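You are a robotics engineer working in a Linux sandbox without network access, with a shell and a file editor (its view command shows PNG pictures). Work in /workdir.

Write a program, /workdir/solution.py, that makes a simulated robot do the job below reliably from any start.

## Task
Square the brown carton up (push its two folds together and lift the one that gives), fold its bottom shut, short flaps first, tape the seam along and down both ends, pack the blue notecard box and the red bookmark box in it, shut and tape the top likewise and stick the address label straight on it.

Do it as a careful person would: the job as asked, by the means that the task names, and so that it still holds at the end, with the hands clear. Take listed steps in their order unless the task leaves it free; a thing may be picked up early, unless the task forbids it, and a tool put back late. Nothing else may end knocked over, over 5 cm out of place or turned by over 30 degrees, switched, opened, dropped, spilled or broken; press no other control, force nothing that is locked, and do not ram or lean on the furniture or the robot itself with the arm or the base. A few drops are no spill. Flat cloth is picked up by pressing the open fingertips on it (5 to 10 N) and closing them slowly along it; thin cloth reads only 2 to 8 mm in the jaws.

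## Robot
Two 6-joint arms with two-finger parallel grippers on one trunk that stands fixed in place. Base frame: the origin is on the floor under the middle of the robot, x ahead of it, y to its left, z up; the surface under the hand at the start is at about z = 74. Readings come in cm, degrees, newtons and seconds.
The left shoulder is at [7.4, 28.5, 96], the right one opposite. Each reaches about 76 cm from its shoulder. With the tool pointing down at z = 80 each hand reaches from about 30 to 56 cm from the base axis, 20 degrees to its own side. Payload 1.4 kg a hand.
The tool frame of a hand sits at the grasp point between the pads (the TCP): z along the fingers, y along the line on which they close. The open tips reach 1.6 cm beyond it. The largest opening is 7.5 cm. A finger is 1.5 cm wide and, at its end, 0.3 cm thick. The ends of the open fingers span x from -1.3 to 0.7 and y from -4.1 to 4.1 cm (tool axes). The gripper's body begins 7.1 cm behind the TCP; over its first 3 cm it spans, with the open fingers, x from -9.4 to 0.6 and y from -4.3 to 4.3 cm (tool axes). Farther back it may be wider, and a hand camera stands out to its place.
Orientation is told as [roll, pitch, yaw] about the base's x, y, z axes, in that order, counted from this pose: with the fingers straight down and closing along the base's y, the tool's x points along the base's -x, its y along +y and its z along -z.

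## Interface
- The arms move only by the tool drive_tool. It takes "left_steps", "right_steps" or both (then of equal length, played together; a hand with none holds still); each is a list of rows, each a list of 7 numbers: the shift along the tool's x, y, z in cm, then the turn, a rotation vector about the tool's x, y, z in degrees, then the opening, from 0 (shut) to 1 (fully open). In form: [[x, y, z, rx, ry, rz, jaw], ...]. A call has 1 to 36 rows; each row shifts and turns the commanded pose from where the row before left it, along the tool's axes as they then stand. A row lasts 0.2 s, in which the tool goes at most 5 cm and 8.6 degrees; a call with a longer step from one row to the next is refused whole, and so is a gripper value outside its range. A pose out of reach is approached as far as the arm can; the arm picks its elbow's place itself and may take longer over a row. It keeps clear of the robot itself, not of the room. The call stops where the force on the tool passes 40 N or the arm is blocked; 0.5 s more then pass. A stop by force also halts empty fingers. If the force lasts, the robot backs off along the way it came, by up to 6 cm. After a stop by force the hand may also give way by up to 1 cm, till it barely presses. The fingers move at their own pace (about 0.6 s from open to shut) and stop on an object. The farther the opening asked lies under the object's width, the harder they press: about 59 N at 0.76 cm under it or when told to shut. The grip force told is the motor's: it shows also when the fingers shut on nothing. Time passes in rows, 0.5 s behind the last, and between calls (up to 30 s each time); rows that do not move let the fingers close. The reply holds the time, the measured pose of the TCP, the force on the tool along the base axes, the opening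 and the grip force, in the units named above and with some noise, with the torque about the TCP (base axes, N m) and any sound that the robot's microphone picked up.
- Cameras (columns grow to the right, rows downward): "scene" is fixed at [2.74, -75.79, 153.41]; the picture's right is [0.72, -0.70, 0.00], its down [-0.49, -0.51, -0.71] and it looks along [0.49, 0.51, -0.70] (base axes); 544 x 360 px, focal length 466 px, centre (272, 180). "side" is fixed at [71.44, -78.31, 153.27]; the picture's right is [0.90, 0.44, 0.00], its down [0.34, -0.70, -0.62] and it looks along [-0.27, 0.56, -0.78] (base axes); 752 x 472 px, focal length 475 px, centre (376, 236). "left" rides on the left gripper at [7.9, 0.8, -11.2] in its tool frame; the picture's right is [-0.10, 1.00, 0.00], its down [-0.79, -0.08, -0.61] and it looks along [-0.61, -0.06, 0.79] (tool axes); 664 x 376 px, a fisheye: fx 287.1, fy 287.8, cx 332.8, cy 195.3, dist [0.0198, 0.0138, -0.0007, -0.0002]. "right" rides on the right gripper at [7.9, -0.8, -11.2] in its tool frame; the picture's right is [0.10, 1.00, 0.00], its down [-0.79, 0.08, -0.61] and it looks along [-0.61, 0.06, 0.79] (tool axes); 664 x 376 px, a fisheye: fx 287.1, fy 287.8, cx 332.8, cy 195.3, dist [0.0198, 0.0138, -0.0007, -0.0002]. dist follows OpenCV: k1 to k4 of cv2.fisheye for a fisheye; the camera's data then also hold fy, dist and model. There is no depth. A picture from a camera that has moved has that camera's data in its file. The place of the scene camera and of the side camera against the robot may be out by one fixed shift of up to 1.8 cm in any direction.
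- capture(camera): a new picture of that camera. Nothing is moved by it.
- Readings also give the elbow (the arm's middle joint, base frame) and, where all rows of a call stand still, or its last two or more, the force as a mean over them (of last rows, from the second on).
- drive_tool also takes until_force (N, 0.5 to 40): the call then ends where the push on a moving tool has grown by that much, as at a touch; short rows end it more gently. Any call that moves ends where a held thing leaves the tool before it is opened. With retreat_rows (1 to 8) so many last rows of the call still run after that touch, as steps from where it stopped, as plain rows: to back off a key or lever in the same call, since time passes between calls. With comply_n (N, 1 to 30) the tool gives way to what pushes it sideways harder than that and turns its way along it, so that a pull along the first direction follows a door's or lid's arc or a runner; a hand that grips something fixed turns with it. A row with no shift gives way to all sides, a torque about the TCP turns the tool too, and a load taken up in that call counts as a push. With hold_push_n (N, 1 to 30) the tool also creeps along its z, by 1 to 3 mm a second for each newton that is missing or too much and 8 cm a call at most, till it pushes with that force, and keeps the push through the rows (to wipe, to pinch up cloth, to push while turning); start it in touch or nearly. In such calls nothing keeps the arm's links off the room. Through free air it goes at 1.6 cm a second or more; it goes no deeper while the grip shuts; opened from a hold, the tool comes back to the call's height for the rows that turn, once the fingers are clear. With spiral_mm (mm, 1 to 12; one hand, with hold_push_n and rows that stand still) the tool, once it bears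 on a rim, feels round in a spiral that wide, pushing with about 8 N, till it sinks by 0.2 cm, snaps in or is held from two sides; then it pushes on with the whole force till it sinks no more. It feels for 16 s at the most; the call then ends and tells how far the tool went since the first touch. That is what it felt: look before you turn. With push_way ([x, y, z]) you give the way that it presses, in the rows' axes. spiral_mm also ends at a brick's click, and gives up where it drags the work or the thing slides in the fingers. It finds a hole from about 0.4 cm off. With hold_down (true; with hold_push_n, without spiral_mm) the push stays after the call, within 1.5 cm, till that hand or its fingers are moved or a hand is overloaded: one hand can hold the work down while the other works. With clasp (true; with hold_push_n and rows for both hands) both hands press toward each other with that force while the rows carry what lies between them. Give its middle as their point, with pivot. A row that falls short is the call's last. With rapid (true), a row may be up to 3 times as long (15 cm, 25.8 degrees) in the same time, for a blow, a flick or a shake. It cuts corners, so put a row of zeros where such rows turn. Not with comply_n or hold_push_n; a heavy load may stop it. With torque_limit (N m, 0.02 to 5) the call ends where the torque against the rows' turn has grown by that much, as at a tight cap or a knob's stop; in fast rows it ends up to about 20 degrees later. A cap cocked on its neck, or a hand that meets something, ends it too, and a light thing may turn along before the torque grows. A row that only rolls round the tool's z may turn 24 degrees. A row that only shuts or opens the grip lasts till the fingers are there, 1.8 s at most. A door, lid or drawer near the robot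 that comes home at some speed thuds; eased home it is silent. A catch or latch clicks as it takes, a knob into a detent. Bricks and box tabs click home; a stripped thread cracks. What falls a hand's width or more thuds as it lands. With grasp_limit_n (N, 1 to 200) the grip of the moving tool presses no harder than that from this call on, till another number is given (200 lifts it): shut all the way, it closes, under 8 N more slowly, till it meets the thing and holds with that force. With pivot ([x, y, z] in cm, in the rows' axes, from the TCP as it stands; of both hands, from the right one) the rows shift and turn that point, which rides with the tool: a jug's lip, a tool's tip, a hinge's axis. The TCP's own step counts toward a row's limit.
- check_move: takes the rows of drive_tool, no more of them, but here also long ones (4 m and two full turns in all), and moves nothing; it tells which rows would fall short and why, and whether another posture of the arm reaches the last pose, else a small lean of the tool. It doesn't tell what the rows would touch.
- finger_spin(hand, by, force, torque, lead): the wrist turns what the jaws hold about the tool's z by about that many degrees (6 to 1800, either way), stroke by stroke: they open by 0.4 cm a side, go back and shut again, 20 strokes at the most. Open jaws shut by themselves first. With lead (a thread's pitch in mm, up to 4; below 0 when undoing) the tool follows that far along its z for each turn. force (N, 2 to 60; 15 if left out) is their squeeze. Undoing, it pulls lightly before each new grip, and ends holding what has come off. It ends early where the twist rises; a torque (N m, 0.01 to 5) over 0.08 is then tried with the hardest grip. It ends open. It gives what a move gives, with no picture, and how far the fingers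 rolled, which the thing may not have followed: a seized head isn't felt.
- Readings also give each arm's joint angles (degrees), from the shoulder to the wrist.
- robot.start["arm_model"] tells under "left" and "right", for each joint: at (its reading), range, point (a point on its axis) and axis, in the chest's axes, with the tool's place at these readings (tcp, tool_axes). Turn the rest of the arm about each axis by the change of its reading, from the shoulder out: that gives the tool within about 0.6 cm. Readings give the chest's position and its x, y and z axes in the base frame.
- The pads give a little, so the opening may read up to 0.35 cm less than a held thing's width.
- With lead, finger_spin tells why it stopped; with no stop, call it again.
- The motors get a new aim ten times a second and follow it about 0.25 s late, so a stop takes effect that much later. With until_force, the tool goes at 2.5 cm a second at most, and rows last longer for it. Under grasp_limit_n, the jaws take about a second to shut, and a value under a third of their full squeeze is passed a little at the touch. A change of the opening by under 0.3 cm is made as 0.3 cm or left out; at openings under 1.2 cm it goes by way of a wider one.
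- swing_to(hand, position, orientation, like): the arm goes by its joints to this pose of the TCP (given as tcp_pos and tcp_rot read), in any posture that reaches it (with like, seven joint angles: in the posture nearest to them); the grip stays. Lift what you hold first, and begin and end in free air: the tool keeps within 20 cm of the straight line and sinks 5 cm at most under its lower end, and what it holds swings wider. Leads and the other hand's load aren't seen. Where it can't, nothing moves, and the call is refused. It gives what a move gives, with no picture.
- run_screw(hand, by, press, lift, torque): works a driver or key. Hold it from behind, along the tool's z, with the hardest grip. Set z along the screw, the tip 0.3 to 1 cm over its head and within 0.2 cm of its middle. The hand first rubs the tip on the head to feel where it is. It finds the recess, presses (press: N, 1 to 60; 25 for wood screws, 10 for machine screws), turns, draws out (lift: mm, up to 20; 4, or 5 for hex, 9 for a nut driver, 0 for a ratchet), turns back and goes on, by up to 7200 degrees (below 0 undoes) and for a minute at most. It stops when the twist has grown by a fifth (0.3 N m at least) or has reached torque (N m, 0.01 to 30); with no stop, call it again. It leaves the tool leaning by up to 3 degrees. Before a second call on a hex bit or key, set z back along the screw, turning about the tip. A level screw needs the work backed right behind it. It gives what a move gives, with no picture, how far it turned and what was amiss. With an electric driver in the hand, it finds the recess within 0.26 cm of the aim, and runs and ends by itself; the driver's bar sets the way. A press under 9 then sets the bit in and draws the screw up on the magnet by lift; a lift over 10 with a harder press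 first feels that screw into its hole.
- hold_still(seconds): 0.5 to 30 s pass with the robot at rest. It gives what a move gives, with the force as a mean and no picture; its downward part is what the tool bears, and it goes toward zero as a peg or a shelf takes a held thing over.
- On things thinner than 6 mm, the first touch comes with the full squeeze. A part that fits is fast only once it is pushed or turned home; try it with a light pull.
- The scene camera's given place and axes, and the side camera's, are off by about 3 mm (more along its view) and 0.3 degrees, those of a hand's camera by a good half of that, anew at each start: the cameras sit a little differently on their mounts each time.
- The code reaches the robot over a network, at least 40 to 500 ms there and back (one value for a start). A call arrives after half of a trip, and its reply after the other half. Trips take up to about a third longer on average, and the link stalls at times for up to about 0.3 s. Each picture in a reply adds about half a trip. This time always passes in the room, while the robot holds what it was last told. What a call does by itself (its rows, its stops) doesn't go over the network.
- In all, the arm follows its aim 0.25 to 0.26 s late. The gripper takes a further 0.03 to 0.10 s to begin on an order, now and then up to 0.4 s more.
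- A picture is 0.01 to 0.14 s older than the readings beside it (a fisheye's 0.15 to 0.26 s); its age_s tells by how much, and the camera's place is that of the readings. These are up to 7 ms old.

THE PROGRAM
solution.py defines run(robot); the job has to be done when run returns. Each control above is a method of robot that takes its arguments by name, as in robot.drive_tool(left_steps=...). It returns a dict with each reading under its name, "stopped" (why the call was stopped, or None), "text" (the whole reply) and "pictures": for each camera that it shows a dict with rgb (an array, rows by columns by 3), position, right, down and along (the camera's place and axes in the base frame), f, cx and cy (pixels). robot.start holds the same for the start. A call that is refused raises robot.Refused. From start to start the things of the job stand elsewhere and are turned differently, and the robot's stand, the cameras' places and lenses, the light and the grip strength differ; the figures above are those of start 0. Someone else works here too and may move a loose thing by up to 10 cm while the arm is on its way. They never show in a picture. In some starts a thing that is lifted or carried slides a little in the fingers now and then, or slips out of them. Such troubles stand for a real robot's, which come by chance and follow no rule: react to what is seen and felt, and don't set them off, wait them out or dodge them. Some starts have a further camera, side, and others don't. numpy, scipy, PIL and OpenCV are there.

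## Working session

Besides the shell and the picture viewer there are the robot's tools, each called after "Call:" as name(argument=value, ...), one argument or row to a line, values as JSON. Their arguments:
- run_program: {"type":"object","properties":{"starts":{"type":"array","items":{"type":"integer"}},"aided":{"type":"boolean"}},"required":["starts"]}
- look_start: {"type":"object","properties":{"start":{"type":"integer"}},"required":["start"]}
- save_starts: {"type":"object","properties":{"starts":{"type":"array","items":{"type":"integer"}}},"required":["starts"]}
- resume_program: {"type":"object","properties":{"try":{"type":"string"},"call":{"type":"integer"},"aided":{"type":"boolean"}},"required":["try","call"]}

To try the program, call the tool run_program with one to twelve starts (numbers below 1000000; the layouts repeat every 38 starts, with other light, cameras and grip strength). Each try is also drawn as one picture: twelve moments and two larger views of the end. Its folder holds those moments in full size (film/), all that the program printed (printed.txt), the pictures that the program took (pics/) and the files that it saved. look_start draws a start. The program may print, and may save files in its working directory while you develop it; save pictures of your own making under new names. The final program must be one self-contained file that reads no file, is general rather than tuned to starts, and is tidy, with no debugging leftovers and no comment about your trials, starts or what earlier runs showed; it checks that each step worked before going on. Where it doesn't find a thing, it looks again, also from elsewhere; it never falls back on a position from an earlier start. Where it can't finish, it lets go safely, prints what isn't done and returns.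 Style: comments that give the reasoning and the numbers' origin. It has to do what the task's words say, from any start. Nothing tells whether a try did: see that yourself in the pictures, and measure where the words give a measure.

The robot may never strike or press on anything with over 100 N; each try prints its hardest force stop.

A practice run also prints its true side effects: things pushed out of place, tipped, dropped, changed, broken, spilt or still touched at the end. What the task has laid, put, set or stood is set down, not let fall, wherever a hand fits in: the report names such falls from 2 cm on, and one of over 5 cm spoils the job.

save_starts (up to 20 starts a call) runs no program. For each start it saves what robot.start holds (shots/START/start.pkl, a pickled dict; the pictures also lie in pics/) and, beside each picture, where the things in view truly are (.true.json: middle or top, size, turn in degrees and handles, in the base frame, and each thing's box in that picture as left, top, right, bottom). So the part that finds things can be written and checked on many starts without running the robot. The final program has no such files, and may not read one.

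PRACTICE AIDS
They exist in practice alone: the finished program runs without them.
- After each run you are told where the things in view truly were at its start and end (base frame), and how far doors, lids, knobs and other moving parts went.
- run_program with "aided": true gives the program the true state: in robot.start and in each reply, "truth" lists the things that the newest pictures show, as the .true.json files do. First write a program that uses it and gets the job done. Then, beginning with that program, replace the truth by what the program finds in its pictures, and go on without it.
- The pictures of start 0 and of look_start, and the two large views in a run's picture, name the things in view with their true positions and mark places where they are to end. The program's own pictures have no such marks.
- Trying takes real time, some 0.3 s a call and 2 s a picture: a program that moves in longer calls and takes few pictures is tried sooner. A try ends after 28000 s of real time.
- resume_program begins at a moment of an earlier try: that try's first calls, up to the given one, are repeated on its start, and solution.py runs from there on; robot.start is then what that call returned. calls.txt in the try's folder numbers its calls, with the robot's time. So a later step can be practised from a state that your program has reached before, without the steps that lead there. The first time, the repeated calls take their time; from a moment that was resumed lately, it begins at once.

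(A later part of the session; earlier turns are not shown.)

```bash
cd /workdir; ls; wc -l src/*; ls -d tries/* 2>/dev/null | tail -12
```

```text
dev
lg
pics
pv
runs
shots
solution.py
src
start0
v
vw
x
   108 src/00_head.py
   392 src/10_arm.py
   200 src/20_eyes.py
   274 src/30_shapes.py
   352 src/40_room.py
   279 src/50_carry.py
   249 src/60_square.py
   246 src/65_flaps.py
   151 src/70_tape.py
   104 src/75_turn.py
    79 src/77_pack.py
   143 src/80_label.py
   154 src/90_job.py
  2731 total
```

```bash
cd /workdir; cat src/00_head.py src/10_arm.py
```

```text
"""Square a flat carton up, close and tape its bottom, pack it, close and tape its top, label it.

Lengths are in cm, angles in degrees, forces in N, all in the robot's base frame.
"""
import re
from contextlib import suppress
from copy import copy
from dataclasses import dataclass, field, replace
from functools import cached_property, lru_cache, partial
from itertools import combinations, product

import cv2
import numpy as np
from scipy.optimize import least_squares
from scipy.spatial.transform import Rotation

X, Y, Z = np.eye(3)
HANDS = ("left", "right")
TABLE = 74.0


class Failed(Exception):
    """A step did not work; the message says what was missing."""


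class Slipped(Failed):
    """What a hand carried has left its fingers."""


# ---------------------------------------------------------------- geometry

def vec(*values):
    return np.array(values if len(values) > 1 else values[0], float)


def unit(v):
    return vec(v) / np.linalg.norm(v)


def cross(a, b):
    """As numpy's, which is slow for the many small arrays that the planning goes through."""
    return a[..., (1, 2, 0)] * b[..., (2, 0, 1)] - a[..., (2, 0, 1)] * b[..., (1, 2, 0)]


def sin(degrees):
    return np.sin(np.radians(degrees))


def cos(degrees):
    return np.cos(np.radians(degrees))


def wrap(degrees, period=360):
    return (degrees + period / 2) % period - period / 2


def heading(v):
    return np.degrees(np.arctan2(v[1], v[0]))


def level(degrees):
    """The level direction with that heading."""
    return vec(cos(degrees), sin(degrees), 0)


def turned(turn):
    """The matrix of a rotation vector given in degrees."""
    return Rotation.from_rotvec(vec(turn), degrees=True).as_matrix()


def turn_of(matrix):
    return Rotation.from_matrix(matrix).as_rotvec(degrees=True)


def axes(z, x):
    """Tool axes with z along the fingers and x as near to the given x as can be."""
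    z = unit(z)
    x = unit(x - z * (z @ x))
    return np.c_[x, cross(z, x), z]


DOWN = np.diag([-1.0, 1.0, -1.0])


def pointing(towards, tilt, roll=0):
    """Fingers tilted from straight down towards a heading; at roll 0 the camera is behind them."""
    return turned(Z * towards) @ turned(-Y * tilt) @ DOWN @ turned(Z * roll)


@dataclass
class Box:
    centre: np.ndarray
    axes: np.ndarray
    half: np.ndarray

    def distance(self, points):
        out = np.abs((points - self.centre) @ self.axes) - self.half
        return np.linalg.norm(np.maximum(out, 0), axis=-1) + np.minimum(out.max(axis=-1), 0)

    def corners(self):
        signs = vec([(x, y, z) for x in (-1, 1) for y in (-1, 1) for z in (-1, 1)])
        return self.centre + (signs * self.half) @ self.axes.T


def on_table(place, yaw, size):
    return Box(vec(place[0], place[1], TABLE + size[2] / 2), turned(Z * yaw), vec(size) / 2)


# ---------------------------------------------------------------- the arms

# Lengths and limits as robot.start["arm_model"] gives them. The joints are counted alike for
# both arms: heading, shoulder, elbow, wrist pitch, wrist yaw (0 = straight), roll.
UPPER_ARM, FOREARM, ELBOW_SET, WRIST_LINK = 26.4, 25.23, 13.76, 7.42
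TCP_FROM_WRIST = vec(4.46, 0, 16.6)
LOWEST = vec(-140, -88, 15, -88, -88, -118)
HIGHEST = vec(140, 118, 175, 88, 88, 118)
# N cm per degree: how far the joints trail their command under a load.
STIFFNESS = vec(140, 140, 140, 18, 18, 18)
# Beyond that, gears and links give by this share more, which the readings do not show.
UNREAD_GIVE = 0.046
TIP = vec(0, 0, 1.6)
OPENING = 7.5
# The beam that carries the arms, and the mast on it.
TRUNK = (Box(vec(0, 0, 84), np.eye(3), vec(15, 45, 5)), Box(vec(-6, 0, 130), np.eye(3), vec(4, 4, 45)))


@dataclass
class Mount:
    """Where an arm's shoulder stands, how it leans, and by how much each joint's reading is off."""
    place: np.ndarray
    turn: np.ndarray = field(default_factory=lambda: np.eye(3))
    offsets: np.ndarray = field(default_factory=lambda: np.zeros(6))


# What the robot believes of itself; its readings and commands are in these terms.
BELIEVED = {"left": Mount(vec(6, 30, 96)), "right": Mount(vec(6, -30, 96))}


def joints_for(mount, place, turn):
    """The joint angles for one pose of the TCP or a whole array of them."""
    x, y, height = ((place - turn @ TCP_FROM_WRIST - mount.place) @ mount.turn).T
    swing, turn = np.arctan2(y, x), mount.turn.T @ turn
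    # The tool's axes by their parts outwards from the shoulder, sideways and up.
    out = turn[..., 0, :].T * np.cos(swing) + turn[..., 1, :].T * np.sin(swing)
    side = turn[..., 1, :].T * np.cos(swing) - turn[..., 0, :].T * np.sin(swing)
    up = turn[..., 2, :].T
    pitch, yaw = np.arctan2(out[2], -up[2]), np.arcsin(np.clip(side[2], -1, 1))
    back = -out * np.cos(pitch) - up * np.sin(pitch)
    reach, height = np.hypot(x, y) - 2 - WRIST_LINK * np.sin(pitch), height + WRIST_LINK * np.cos(pitch)
    span = (reach ** 2 + height ** 2 - UPPER_ARM ** 2 - FOREARM ** 2) / (2 * UPPER_ARM * FOREARM)
    bend = np.arccos(np.clip(span, -1, 1))
    lean = np.arctan2(reach, height) - np.arctan2(FOREARM * np.sin(bend), UPPER_ARM + FOREARM * np.cos(bend))
    q = np.degrees([swing, lean, bend, np.pi - pitch - lean - bend, yaw, np.arctan2(-back[1], back[0])])
    return q.T + vec(0, 0, ELBOW_SET, -ELBOW_SET, 0, 0) - mount.offsets


def slack(q):
    """Degrees left to the nearest joint limit; below 0 the pose is out of reach."""
    return np.minimum(q - LOWEST, HIGHEST - q).min(axis=-1)


class Posture:
    """Where the links are, for one set of joint angles or a whole array of them."""

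    def __init__(self, mount, q):
        a = np.moveaxis(q + mount.offsets, -1, 0)[..., None]
        ahead, left, up = mount.turn.T
        out = ahead * cos(a[0]) + left * sin(a[0])
        side = cross(up, out)

        def in_plane(from_up):
            return out * sin(from_up) + up * cos(from_up)

        self.root = mount.place
        self.shoulder = mount.place + 2 * out
        self.elbow = self.shoulder + UPPER_ARM * in_plane(a[1])
        self.forearm_root = self.elbow + 6 * in_plane(a[1] + a[2] - 90)
        self.knuckle = self.elbow + FOREARM * in_plane(a[1] + a[2] - ELBOW_SET)
        link = in_plane(a[1] + a[2] + a[3])
        self.front = in_plane(a[1] + a[2] + a[3] - 90)
        self.wrist = self.knuckle + WRIST_LINK * link
        z = link * cos(a[4]) + side * sin(a[4])
        x = -self.front * cos(a[5]) - cross(z, self.front) * sin(a[5])
        self.turn = np.stack([x, cross(z, x), z], axis=-1)
        self.place = self.wrist + self.turn @ TCP_FROM_WRIST
        self.joint_axes = (up, side, side, side, self.front, z)

    def torques(self, force, point):
        pivots = (self.root, self.shoulder, self.elbow, self.knuckle, self.wrist, self.wrist)
        return vec([axis @ cross(point - pivot, force) for axis, pivot in zip(self.joint_axes, pivots)])

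    def sag(self):
        """How far the arm's own weight turns each joint without its reading showing it."""
        weights = ((13, (self.shoulder + self.elbow) / 2, 2), (12, (self.elbow + self.knuckle) / 2, 3),
                   (4, self.wrist, 4), (10, self.wrist + self.turn @ vec(1, 0, 5), 6))
        torque = sum(self.torques(-weight * Z, point) * (np.arange(6) < joints)
                     for weight, point, joints in weights)
        return UNREAD_GIVE * torque / STIFFNESS

    def balls(self, in_hand):
        """Centres and radii of balls that fill the arm; in_hand lists those of the tool."""
        links = [(self.shoulder + (self.elbow - self.shoulder) * k, 4.5) for k in (0.3, 0.55, 0.8, 1)]
        links += [(self.forearm_root + (self.knuckle - self.forearm_root) * k, 3.8)
                  for k in np.linspace(0, 1, 6)]
        links += [(self.wrist + 6 * self.front, 4.3), (self.knuckle + 4 * self.front, 3)]
        held = self.place[..., None, :] + in_hand[:, :3] @ np.swapaxes(self.turn, -1, -2)
        centres = np.concatenate([np.stack([c for c, _ in links], axis=-2), held], axis=-2)
        return centres, np.r_[[r for _, r in links], in_hand[:, 3]]


@lru_cache
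def hand_balls(jaw):
    """The gripper as balls (x, y, z, radius in the tool frame): wedge fingers, body, camera."""
    gap = jaw * OPENING / 2
    balls = [(-4.46, 0, z, 3.2) for z in (-11, -14, -17)]
    balls += [(2, 0, -12.5, 1), (4.5, 0, -12.5, 1), (8.3, 0, -12.6, 2.1)]
    balls += [(x, y, -8.6, 1.9) for x in (-7.9, -4.4, -0.9) for y in (-2.8, 2.8)]
    for s in (-1, 1):
        balls += [(-0.2, s * (gap + 0.15), 0.9, 0.7), (-0.6, s * (gap + 0.3), -0.8, 1.1)]
        balls += [(x, s * (0.8 * gap + 0.5), -3, 1.3) for x in (-0.6, -2.6)]
        balls += [(x, s * (0.6 * gap + 0.9), -5.6, 1.5) for x in (-0.8, -4.4)]
    return vec(balls)


# So many of an arm's balls come before those of the fingers.
ABOVE_FINGERS = 24


def gap_to(balls, boxes):
    centres, radii = balls
    # The first two balls, next to the shoulder, always lie close to the trunk.
    gaps = [(box.distance(centres[..., 2:, :]) - radii[2:]).min(axis=-1) for box in TRUNK]
    return np.min(gaps + [(box.distance(centres) - radii).min(axis=-1) for box in boxes], axis=0)


def gap_between(first, second):
    apart = np.linalg.norm(first[0][..., None, :] - second[0][..., None, :, :], axis=-1)
    return (apart - first[1][:, None] - second[1]).min(axis=(-1, -2))


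def other_than(hand):
    return HANDS[hand == "left"]


@dataclass
class Aim:
    """A pose for the TCP, the jaws' opening, and a force to exert through a point in the tool's frame."""
    place: np.ndarray
    turn: np.ndarray
    jaw: float = None
    force: np.ndarray = field(default_factory=lambda: np.zeros(3))
    contact: np.ndarray = field(default_factory=TIP.copy)

    def shifted(self, by):
        return replace(self, place=self.place + by)

    def backed(self, by):
        return Aim(self.place - by * self.turn[:, 2], self.turn, self.jaw)

    def lifted(self, by):
        """Open fingers leave a thing upwards, unless one of them is under it."""
        return self.shifted(by * Z) if abs(self.turn[2, 1]) < 0.4 else self.backed(by)

    def towards(self, other, k):
        return Aim(self.place + k * (other.place - self.place),
                   self.turn @ turned(k * turn_of(self.turn.T @ other.turn)),
                   other.jaw, self.force + k * (other.force - self.force), other.contact)

    @property
    def tip(self):
        return self.place + self.turn @ TIP


def tips_at(point, turn, jaw=None, force=(0, 0, 0)):
    return Aim(point - turn @ TIP, turn, jaw, vec(force))


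@dataclass
class Load:
    """What a hand carries, in its tool frame."""
    weight: float = 0.0
    centre: np.ndarray = field(default_factory=lambda: np.zeros(3))
    balls: np.ndarray = field(default_factory=lambda: np.zeros((0, 4)))


class Arms:
    """Moves the arms to absolute poses, allowing for their softness and keeping clear of things."""

    def __init__(self, robot):
        self.robot = robot
        self.reply = robot.start
        self.mount = dict(BELIEVED)
        self.load = {hand: Load() for hand in HANDS}
        self.command = {hand: self.reading(hand) for hand in HANDS}
        self.aim = {hand: self.measured(hand) for hand in HANDS}
        self.random = np.random.default_rng(0)
        self.heard = ""
        # Hands whose command is known only roughly, as the robot has cut their rows short.
        self.adrift = set()

    def reading(self, hand):
        turn = Rotation.from_euler("xyz", self.reply[hand + "_tcp_rot"], degrees=True).as_matrix()
        return Aim(vec(self.reply[hand + "_tcp_pos"]), turn @ DOWN, min(1.0, self.width(hand) / OPENING))

    def bent_joints(self, hand, reading):
        """The joint angles behind a reading, with what they give unseen under weight and load."""
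        q, commanded = (joints_for(BELIEVED[hand], a.place, a.turn) for a in (reading, self.command[hand]))
        return q + Posture(BELIEVED[hand], q).sag() + UNREAD_GIVE * (q - commanded)

    def measured(self, hand):
        """Where the tool truly is."""
        reading = self.reading(hand)
        posture = Posture(self.mount[hand], self.bent_joints(hand, reading))
        return Aim(posture.place, posture.turn, reading.jaw)

    def width(self, hand):
        return max(0.0, self.reply[hand + "_grip_width"])

    def joints(self, hand, aim=None):
        """The joint angles for an aim, the present one if none is given, or for a list of them."""
        aim = aim or self.aim[hand]
        if isinstance(aim, list):
            aim = Aim(vec([one.place for one in aim]), vec([one.turn for one in aim]))
        return joints_for(self.mount[hand], aim.place, aim.turn)

    def command_for(self, hand, aim, load=None):
        """The joints are springs: to exert a force, command them that far beyond the pose."""
        q = self.joints(hand, aim)
        if slack(q) < -1:
            raise Failed(f"the {hand} hand cannot reach {aim.place.round()}")
        posture, load = Posture(self.mount[hand], q), load or self.load[hand]
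        torque = posture.torques(aim.force, aim.place + aim.turn @ aim.contact)
        torque += posture.torques(load.weight * Z, aim.place + aim.turn @ load.centre)
        q = q - posture.sag() + (1 + UNREAD_GIVE) * torque / STIFFNESS
        posture = Posture(BELIEVED[hand], np.clip(q, LOWEST + 1.5, HIGHEST - 1.5))
        return Aim(posture.place, posture.turn, aim.jaw)

    def move(self, step=2.0, turn=6.0, options=None, **ways):
        """Run through lists of aims, one list a hand, together; False if the robot stopped early."""
        ways = {hand: way if isinstance(way, list) else [way] for hand, way in ways.items()}
        rows = {hand: [] for hand in ways}
        last = {hand: (self.aim[hand], self.command[hand]) for hand in ways}
        for aims in zip(*ways.values()):
            new, count = {}, 1
            for hand, aim in zip(ways, aims):
                aim = replace(aim, jaw=last[hand][0].jaw) if aim.jaw is None else aim
                new[hand] = (aim, self.command_for(hand, aim))
                before, after = last[hand][1], new[hand][1]
                count = max(count, np.linalg.norm(after.place - before.place) / step,
                            np.linalg.norm(turn_of(before.turn.T @ after.turn)) / turn)
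            count = int(np.ceil(count - 1e-6))
            for hand in ways:
                rows[hand] += [tuple(a.towards(b, k / count) for a, b in zip(last[hand], new[hand]))
                               for k in range(1, count + 1)]
            last = new
        for first in range(0, len(rows[hand]), 36):
            pressing = {other: aim for other, aim in self.aim.items() if other not in ways and aim.force.any()}
            if self.send({hand: r[first:first + 36] for hand, r in rows.items()}, options or {}):
                continue
            stop = self.reply["stopped"] or ""
            if "left the tool" not in stop:
                return False
            if any(self.load[hand].weight for hand in ways if hand in stop or len(ways) == 1):
                raise Slipped(stop)
            # The robot also says so when card that lay between open fingers moves away.
            row = re.search(r"row (\d+)", stop)
            done = min(first + (int(row[1]) if row else 36), len(rows[hand]) - 1)
            ways = {hand: [aim for aim, _ in r[done:]] for hand, r in rows.items()}
            return self.move(step, turn, options, **ways, **{h: [aim] * len(ways[hand]) for h, aim in pressing.items()})
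        return True

    def send(self, rows, options):
        steps = {}
        for hand, pairs in rows.items():
            steps[hand + "_steps"] = []
            for aim, command in pairs:
                before = self.command[hand]
                row = [*((command.place - before.place) @ before.turn),
                       *turn_of(before.turn.T @ command.turn), command.jaw]
                steps[hand + "_steps"].append([float(v) for v in row])
                self.aim[hand], self.command[hand] = aim, command
        self.reply = self.robot.drive_tool(**steps, **options)
        self.heard += str(self.reply.get("heard") or "")
        self.adrift |= {hand for hand in rows if any(key.startswith(hand + " hand out of reach") for key in self.reply)}
        if self.reply["stopped"]:
            # After a stop the robot counts its rows from where the tools stand.
            self.adrift = set(HANDS)
            for hand in HANDS:
                self.command[hand] = replace(self.reading(hand), jaw=self.aim[hand].jaw)
                self.aim[hand] = replace(self.measured(hand), jaw=self.aim[hand].jaw)
        return not self.reply["stopped"]

    def anchor(self, hand):
        """Rows are relative, so an error in the command would stay. In free air, give it absolutely."""
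        command = self.command[hand]
        angles = Rotation.from_matrix(command.turn @ DOWN).as_euler("xyz", degrees=True)
        with suppress(self.robot.Refused):
            self.reply = self.robot.swing_to(hand=hand, position=command.place.tolist(), orientation=angles.tolist(),
                                             like=self.reply[hand + "_joint angles"])
            self.adrift.discard(hand)

    def grip(self, hand, jaw, **options):
        """Open or shut the jaws and return what they then hold."""
        self.move(options=options, **{hand: replace(self.aim[hand], jaw=jaw)})
        return self.width(hand)

    def balls(self, hand, q, jaw=None, load=None):
        in_hand = hand_balls(self.aim[hand].jaw if jaw is None else jaw)
        return Posture(self.mount[hand], q).balls(np.r_[in_hand, (load or self.load[hand]).balls])

    def commanded_balls(self, hand, way, load=None):
        """The arm along a way as the robot sees it when it keeps its arms apart: at its commands."""
        commands = [self.command_for(hand, aim, load) for aim in way]
        q = joints_for(BELIEVED[hand], vec([one.place for one in commands]), vec([one.turn for one in commands]))
        return Posture(BELIEVED[hand], q).balls(hand_balls(0))

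    def clearance(self, hand, q, boxes, jaw=None):
        """The least gap between that arm, at joint angles q, and the boxes, the trunk and its twin."""
        balls, other = self.balls(hand, q, jaw), other_than(hand)
        return np.minimum(gap_to(balls, boxes), gap_between(balls, self.balls(other, self.joints(other))))

    def ease(self, boxes, touched=(), loads=None, **ways):
        """The room in cm that the ways would leave; 4 degrees of a joint or 0.5 cm of reach count as 1.

        The fingers and their load may meet the touched boxes, and the hand come 2 cm closer to them.
        """
        room, balls = np.inf, []
        for hand, way in ways.items():
            way = way if isinstance(way, list) else [way]
            q = self.joints(hand, way)
            unreached = (UPPER_ARM + FOREARM) * (1 - cos((q[:, 2].min() - ELBOW_SET) / 2))
            room = min(room, slack(q).min() / 4, 2 * unreached)
            if room < 0:
                return room - 5
            centres, radii = self.balls(hand, q, max(aim.jaw or 0 for aim in way), (loads or {}).get(hand))
            balls.append((centres, radii))
            room = min(room, gap_to(balls[-1], boxes).min(),
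                       gap_to((centres[:, :ABOVE_FINGERS], radii[:ABOVE_FINGERS] - 2), touched).min())
        return min(room, gap_between(*balls).min()) if len(balls) == 2 else room

    def route(self, hand, goal, boxes, jaw, margin):
        """Joint-space corners of a short way to the goal that keeps the margin, or None."""
        start = self.joints(hand)
        lever = vec(1, 1, 0.8, 0.5, 0.45, 0.3)
        ends = [(q, self.clearance(hand, q, boxes, jaw) - 0.3) for q in (start, goal)]

        def length(a, b):
            return np.linalg.norm((a - b) * lever, axis=-1)

        def free(a, b):
            q = np.linspace(a, b, int(length(a, b) / 2.5) + 2)
            # Close to its ends the way may be as tight as they are.
            need = np.min([gap + 0.12 * length(q, end) for end, gap in ends], axis=0)
            return (self.clearance(hand, q, boxes, jaw) >= np.minimum(need, margin)).all()

        if free(start, goal):
            return [start, goal]
        for spread in (15, 30, 45):
            mix = self.random.uniform(-0.1, 1.1, (400, 1))
            via = start + mix * (goal - start) + self.random.normal(0, spread, (400, 6))
            via = via[slack(via) > 6]
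            via = via[self.clearance(hand, via, boxes, jaw) > margin]
            via = via[np.argsort(length(via, start) + length(via, goal))][:70]
            near, far = [], []
            for q in via:
                from_start, to_goal = free(start, q), free(q, goal)
                if from_start and to_goal:
                    return [start, q, goal]
                near += [q] * bool(from_start)
                far += [q] * bool(to_goal)
            pairs = sorted(((a, b) for a in near for b in far),
                           key=lambda p: length(start, p[0]) + length(*p) + length(p[1], goal))
            for a, b in pairs[:80]:
                if free(a, b):
                    return [start, a, b, goal]
        return None

    def travel(self, hand, aim, boxes):
        """Go through free air to the aim."""
        goal = self.joints(hand, aim)
        if slack(goal) < 0:
            raise Failed(f"the {hand} hand cannot reach {aim.place.round()}")
        jaw = self.aim[hand].jaw if aim.jaw is None else aim.jaw
        widest = max(jaw, self.aim[hand].jaw)
        for _ in range(3):
            # The tool cuts corners and trails its command by up to 2 cm in a quick move.
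            corners = self.route(hand, goal, boxes, widest, 3) or self.route(hand, goal, boxes, widest, 1)
            if corners is None:
                break
            way = []
            for a, b in zip(corners, corners[1:]):
                posture = Posture(self.mount[hand], np.linspace(a, b, int(np.abs(a - b).max() / 4) + 2)[1:])
                way += [Aim(p, t, jaw) for p, t in zip(posture.place, posture.turn)]
            if self.move(step=4.5, turn=8.4, **{hand: way}):
                if hand in self.adrift or np.linalg.norm(self.measured(hand).place - aim.place) > 1.5:
                    self.anchor(hand)
                return
        raise Failed(f"the {hand} hand finds no free way to {aim.place.round()}")
```

```bash
cd /workdir; cat src/40_room.py
```

```text
# ---------------------------------------------------------------- the workplace

def table_top(views):
    """The table as a box: only at its height do all pictures show the same mottling."""
    patterns, bare = vec([mottling(view) for view in views]).swapaxes(0, 1)
    squares = (patterns ** 2).sum(axis=0)
    shared, whole = (cv2.blur(a, (7, 7)) for a in (patterns.sum(axis=0) ** 2 - squares,
                                                   squares * (bare.sum(axis=0) - 1)))
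    alike = shared > 0.6 * whole + 1e-4
    rows, columns = (np.flatnonzero(alike.sum(axis=k) > 12 * PER_CM) for k in (1, 0))
    low, high = PLAN[rows[0], columns[0]] - 10 * Z, PLAN[rows[-1], columns[-1]]
    return Box((low + high) / 2, np.eye(3), (high - low) / 2)


def leaflet_at(foot):
    """The sheet rises 26.5 cm over 19.3 cm; the wedge under it is taken to be full."""
    turn = turned(Z * wrap(foot.yaw, 180)) @ turned(Y * -54)
    sheet = brick("leaflet", None, (33, 43, 12))
    return replace(sheet, place=foot.place + turn @ vec(15.5, 0, -6), turn=turn)


def feeder_under(label):
    """The label sticks out of its feeder towards the robot."""
    yaw = wrap(label.yaw + 90, 180)
    return FEEDER.slid((*(label.place + 3.5 * level(yaw))[:2], yaw))


def alike(first, second, cm, degrees):
    return (np.linalg.norm(first.place - second.place) < cm
            and np.linalg.norm(turn_of(first.turn @ second.turn.T)) < degrees)


def facing_as(thing, other):
    """The thing, turned end for end if it then lies more like the other."""
    return thing.slid((0, 0, 180 * (abs(wrap(thing.yaw - other.yaw)) > 90)))


def laid(thing, x, y, yaw):
    return thing.slid((x - thing.place[0], y - thing.place[1], yaw - thing.yaw))


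# Places and ways are rated by the room that they leave. The balls and boxes that stand for the
# arms and things are a little larger than those, so anything above this will do.
NO_ROOM = -1


def least(rooms, floor=NO_ROOM):
    """A rating gives one room or yields several; those after the first below the floor are spared."""
    room = np.inf
    for one in [rooms] if np.isscalar(rooms) else rooms:
        room = min(room, one)
        if room <= floor:
            break
    return room


def roomiest(candidates, rate, ample=2.0):
    """The first candidate that leaves ample room, or else the one that leaves the most, and that room."""
    best, most = None, -np.inf
    for candidate in candidates:
        room = least(rate(candidate), max(most, NO_ROOM))
        if room > most:
            best, most = candidate, room
        if room >= ample:
            break
    return best, most


def choose(what, candidates, rate, ample=2.0):
    best, room = roomiest(candidates, rate, ample)
    check(room > NO_ROOM, f"there is no room to {what}")
    return best


def best_place(thing, spots, rate, ample=2.0):
    """The thing at the nearest spot (x, y, yaw) with ample room, or else near the roomiest; and that room."""
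    spots = sorted(map(vec, spots), key=lambda s: np.linalg.norm(wrap(s - (*thing.place[:2], thing.yaw)) * (1, 1, 0.25)))
    nudges = np.r_[np.zeros((1, 3)), np.diag((1, 1, 3)), -np.diag((1, 1, 3))]
    for _ in range(5):
        spot, room = roomiest(spots, lambda spot: rate(laid(thing, *spot)), ample)
        spots = spot + nudges
    return laid(thing, *spot), room


def choose_place(what, thing, spots, rate):
    place, room = best_place(thing, spots, rate)
    check(room > NO_ROOM, f"there is no room to {what}")
    return place


def check(condition, complaint):
    if not condition:
        raise Failed(complaint)


def apart(first, second):
    """The gap between two boxes along the axis that parts them best; below 0 they overlap."""
    ways = np.c_[first.axes, second.axes].T
    reach = sum(np.abs(ways @ box.axes) @ box.half for box in (first, second))
    return (np.abs(ways @ (first.centre - second.centre)) - reach).max()


# Out of the other arm's way, with the hand high beside the trunk.
REST = vec(-50, -20, 125, 75, 0, 0)
# In the tool's frame: the middle of the part of the picture that the fingers leave free.
GAZE = unit((-0.25, 0, 0.97))


class Work:
    """The robot with all that it has found out about the table and the things on it."""

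    def __init__(self, robot):
        self.robot = robot
        self.arms = Arms(robot)
        self.eyes = Eyes(robot, self.arms)
        self.table = None
        self.things = {}
        # Each thing's place when first taken; for each laden hand, the thing as it lay and the grip.
        self.homes, self.carried = {}, {}

    @property
    def carton(self):
        return self.things["carton"]

    @property
    def edge(self):
        return self.table.centre[0] - self.table.half[0]

    def note(self, thing):
        self.things[thing.name] = thing
        return thing

    def unload(self, hand):
        self.carried.pop(hand, None)
        self.arms.load[hand] = Load()

    def supposing(self, thing):
        """The same workplace with the thing elsewhere, to plan ahead in."""
        supposed = copy(self)
        supposed.things = {**self.things, thing.name: thing}
        return supposed

    def boxes(self, *without):
        """What the arms keep clear of. A wall may stand behind the table and at its right end."""
        if self.table is None:
            # Until it has been seen: anything up to 9 cm tall on the table, 32 cm out of reach.
            return [on_table((60, 0), 0, (84, 240, 9)), on_table((85, 0), 0, (36, 240, 32))]
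        walls = [Box(self.table.centre + way * (self.table.half + 22), np.eye(3), 200 - 180 * np.abs(way))
                 for way in (X, -Y)]
        things = [thing.box() for name, thing in self.things.items() if name not in without]
        return walls + things + [self.table] * ("table" not in without)

    def ease(self, *touched, loads=None, without=(), **ways):
        """The room that the ways leave; the fingers may meet the table and the things given."""
        boxes = self.boxes("table", *without, *(thing.name for thing in touched))
        return self.arms.ease(boxes, [self.table, *(thing.box() for thing in touched)], loads, **ways)

    def gap_round(self, thing, *without):
        """The gap that the thing would keep from the others."""
        box = thing.box()
        return min(apart(box, other) for other in self.boxes("table", thing.name, *without))

    def passage(self, poses):
        """The room that a thing keeps on its way. A tight place at the start is no reason to stay there."""
        return min(map(self.gap_round, poses[1:])) + 1.5 + max(0, 1 - self.gap_round(poses[0]))

    def over_table(self, points):
        """How far the points lie inside the table's outline."""
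        return (self.table.half - np.abs(vec(points) - self.table.centre))[..., :2].min()

    def travel(self, *without, **aims):
        """Bring the hands to their aims, one after the other, clearing the way where needed."""
        def gap(hand):
            return self.arms.clearance(hand, self.arms.joints(hand, aims[hand]), [], aims[hand].jaw)

        for hand in sorted(aims, key=gap, reverse=True):
            other = other_than(hand)
            arrived = other in aims and np.allclose(self.arms.aim[other].place, aims[other].place, atol=0.1)
            if gap(hand) < 4 and not arrived and not self.arms.aim[other].force.any():
                self.rest(other)
            self.arms.travel(hand, aims[hand], self.boxes(*without))

    def rest(self, *hands):
        for hand in hands:
            posture = Posture(self.arms.mount[hand], REST * MIRROR[hand])
            self.arms.travel(hand, Aim(posture.place, posture.turn), self.boxes())

    def picture(self, *cameras):
        # A hand's picture is up to 0.26 s old, so the arms have to be at rest before it.
        self.arms.reply = self.robot.hold_still(seconds=0.5)
        return [self.eyes.take(camera) for camera in cameras]

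    def outlooks(self, hand, point, distance, tilts):
        """Poses from which the hand's camera sees the point, those near the present one first."""
        camera, aims = self.eyes.seat[hand][0], []
        for towards, tilt, roll in product(range(-90, 91, 15), tilts, (0, -50, 50)):
            turn = pointing(towards + (-30 if hand == "left" else 30), tilt, roll) @ axes(GAZE, X).T
            aims.append(Aim(point - turn @ (distance * GAZE + camera), turn))
        now = self.arms.joints(hand)
        return sorted(aims, key=lambda aim: np.linalg.norm(self.arms.joints(hand, aim) - now))

    def look_at(self, hand, point, distance, tilts=(20, 40), facing=Z):
        """Take a picture from where the hand's camera has a free view of a point on a face."""
        other = other_than(hand)
        twin, radii = self.arms.balls(other, self.arms.joints(other))

        def rate(aim):
            line = np.linspace(aim.place + aim.turn @ self.eyes.seat[hand][0], point, 8)[:6]
            free = (np.linalg.norm(line[:, None] - twin, axis=-1) - radii).min() - 3
            return min(free, self.arms.ease(self.boxes(), **{hand: aim, other: self.arms.aim[other]}))

        aims = [aim for aim in self.outlooks(hand, point, distance, tilts) if aim.turn @ GAZE @ facing < -0.4]
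        aim, room = roomiest(aims, rate, ample=4)
        if room < 1:
            # The other cameras have to do.
            self.rest(hand)
            return []
        self.travel(**{hand: aim})
        return self.picture(hand)

    def sights(self, thing, views, radius=None):
        """The best few sights of the thing, where it is thought to be."""
        box = thing.box()
        # The label is seen against its feeder or the carton; all else may hide a thing or pass for it.
        behind = (FEEDER.name, "carton") if thing.name == LABEL.name else ()
        others = [other for name, other in self.things.items() if name not in (thing.name, *behind)]
        sights = [Sight(view, box.centre, radius or np.linalg.norm(box.half) + 3, thing.material, self.table, others)
                  for view in views if (box.centre - view.place) @ view.turn[:, 2] > 0]
        parts = thing.parts()
        return sorted(sights, key=lambda s: -s.weight * np.abs(s.votes * s.cover(parts)).sum())[:5]

    def fit(self, thing, views, shape=None, spread=(1, 1, 5), share=0.15):
        """The thing as the pictures show it, or None if it is not about where it was thought."""
        thing = best_fit(self.sights(thing, views), shape or thing.slid, vec(spread))
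        return thing if self.match(thing, views, share) > 0.4 else None

    def match(self, thing, views, share=0.15):
        """How well the pictures agree with the thing, provided that they show that share of it."""
        match, seen = agreement(self.sights(thing, views), thing.parts())
        return match if seen > share else 0

    def spot(self, thing, views):
        """Roughly where on the whole table the thing is."""
        others = [other for name, other in self.things.items() if name not in (thing.name, FEEDER.name)]
        return search_plan(views, thing, self.table, others)

    def search(self, thing, views):
        return self.fit(self.spot(thing, views), views)

    def fallen_gun(self, views):
        """A gun that has been dropped may lie on either face, stand on its edge or lean on something."""
        flats = [self.spot(replace(GUN, turn=turned(X * over)), views) for over in (0, 180)]
        roll = self.spot(ANY_ROLL, views).place
        sights = [sight for place in (roll, flats[1].place) for sight in self.sights(replace(GUN, place=place), views, 24)]
        guns = (replace(GUN, place=roll - turn @ ROLL, turn=turn) for turn in Rotation.random(1500, 0).as_matrix())
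        guns = sorted((gun for gun in guns if gun.parts()[1][:, 2].min() > TABLE - 2), key=partial(score, sights))[-4:]
        # Lying on a face is by far the likeliest, so it wins unless another posture is clearly better.
        fits = [(best_fit(sights, gun.slid, vec(1.5, 1.5, 6)), 1.08) for gun in flats]
        fits += [(best_fit(sights, gun.tumbled, vec(1.5, 1.5, 1.5, 12, 12, 12)), 1) for gun in guns]
        gun = max(fits, key=lambda fit: score(sights, fit[0]) * fit[1])[0]
        return gun if self.match(gun, views) > 0.5 else None

    def sweep(self, postures=SURVEY):
        """Pictures of the whole table from both hands and the fixed cameras."""
        views = []
        for hand in HANDS:
            self.rest(other_than(hand))
            for q in postures * MIRROR[hand]:
                if self.table is None or self.arms.clearance(hand, q, self.boxes()) > 3:
                    posture = Posture(self.arms.mount[hand], q)
                    self.arms.travel(hand, Aim(posture.place, posture.turn, 0), self.boxes())
                    views += self.picture(hand)
        self.rest(hand)
        return views + self.picture(*self.eyes.fixed)

    def inspect(self, corner=2, flaps=(), otherwise=()):
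        """Look at the carton and fit its place and turn, and within those spreads its corner and upper flaps.

        If it is not about where it was thought, it is looked for all over, also in the other postures.
        """
        views = [view for hand in HANDS for view in self.look_at(hand, self.carton.box().centre, 38)]
        views += self.picture(*self.eyes.fixed)

        def fitted(carton, spread):
            return best_fit(self.sights(carton, views), carton.bent, vec(spread, spread, 4, corner, *flaps))

        def likeliest(cartons):
            # Scores can be compared only within the same sights.
            return max(cartons, key=partial(score, [sight for one in cartons for sight in self.sights(one, views, 26)]))

        postures = (self.carton, *otherwise)
        best = likeliest([fitted(posture, 1.5) for posture in postures])
        if self.match(best, views) < 0.9:
            # Its two ends look alike, so it is taken to have turned by the smaller angle.
            spotted = (facing_as(self.spot(posture, views), posture) for posture in postures)
            best = likeliest([best, *(fitted(rough, 2.5) for rough in spotted)])
        check(self.match(best, views) > 0.7, "the carton is not as it should be")
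        return self.note(best)

    def find(self, thing, views):
        """The thing where it now is: near its known place, else anywhere in these or new pictures."""
        found = self.fit(thing, views)
        if not found or self.match(found, views) < 0.75:
            if thing.name == GUN.name:
                return self.find_gun(views)
            found = max(filter(None, (found, self.search(thing, views))), default=None,
                        key=lambda one: self.match(one, views))
        found = found or self.search(thing, self.sweep())
        check(found, f"the {thing.name} is not to be seen")
        # End for end a plain box is the same.
        return self.note(facing_as(found, thing))

    def find_gun(self, views):
        """A few pictures do for a gun that is as expected or plainly lies flat; else it takes a look from all round."""
        gun, known = self.fallen_gun(views), self.things[GUN.name]
        if not (gun and (alike(gun, known, 1.5, 8) or gun.turn[2, 2] > 0.999 and self.match(gun, views) > 0.75)):
            self.note(gun or known)
            gun = self.fallen_gun(views + self.sweep())
        check(gun, "the tape gun is not to be seen")
        return self.note(gun)

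    def look_for(self, hand, name):
        """Find a thing that has been dropped."""
        self.rest(hand)
        views = self.picture(*self.eyes.fixed) + self.look_at(hand, self.things[name].place, 45)
        return self.find_gun(views) if name == GUN.name else self.find(self.things[name], views)


def survey(work):
    """Calibrate the arms and cameras, and find the table and all things on it."""
    views = work.sweep()
    matches, error = calibrate(work.eyes, views)
    # A good fit has over a thousand matches that agree to about 0.03 of a pixel's angle times 100.
    check(matches > 300 and error < 0.1, "the arms could not be calibrated on the table's pattern")
    for hand in HANDS:
        work.arms.aim[hand] = work.arms.measured(hand)
    work.table = table_top(views)
    work.things = {}
    foot = work.search(LEAFLET_FOOT, views)
    if foot:
        work.note(leaflet_at(foot))
    for thing in (GUN, *GOODS, LABEL, lying_carton((0, 0), 0, FLAT)):
        found = work.search(thing, views) or work.search(thing, work.sweep())
        check(found, f"the {thing.name} is not to be seen")
        work.note(found)
    work.note(feeder_under(work.things[LABEL.name]))
    # End for end the flat carton has the same outline but for the slits between its flaps.
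    sights = work.sights(work.carton, views)
    work.note(max((best_fit(sights, work.carton.slid((0, 0, turn)).slid, vec(0.5, 0.5, 2)) for turn in (0, 180)),
                  key=partial(score, sights)))
```

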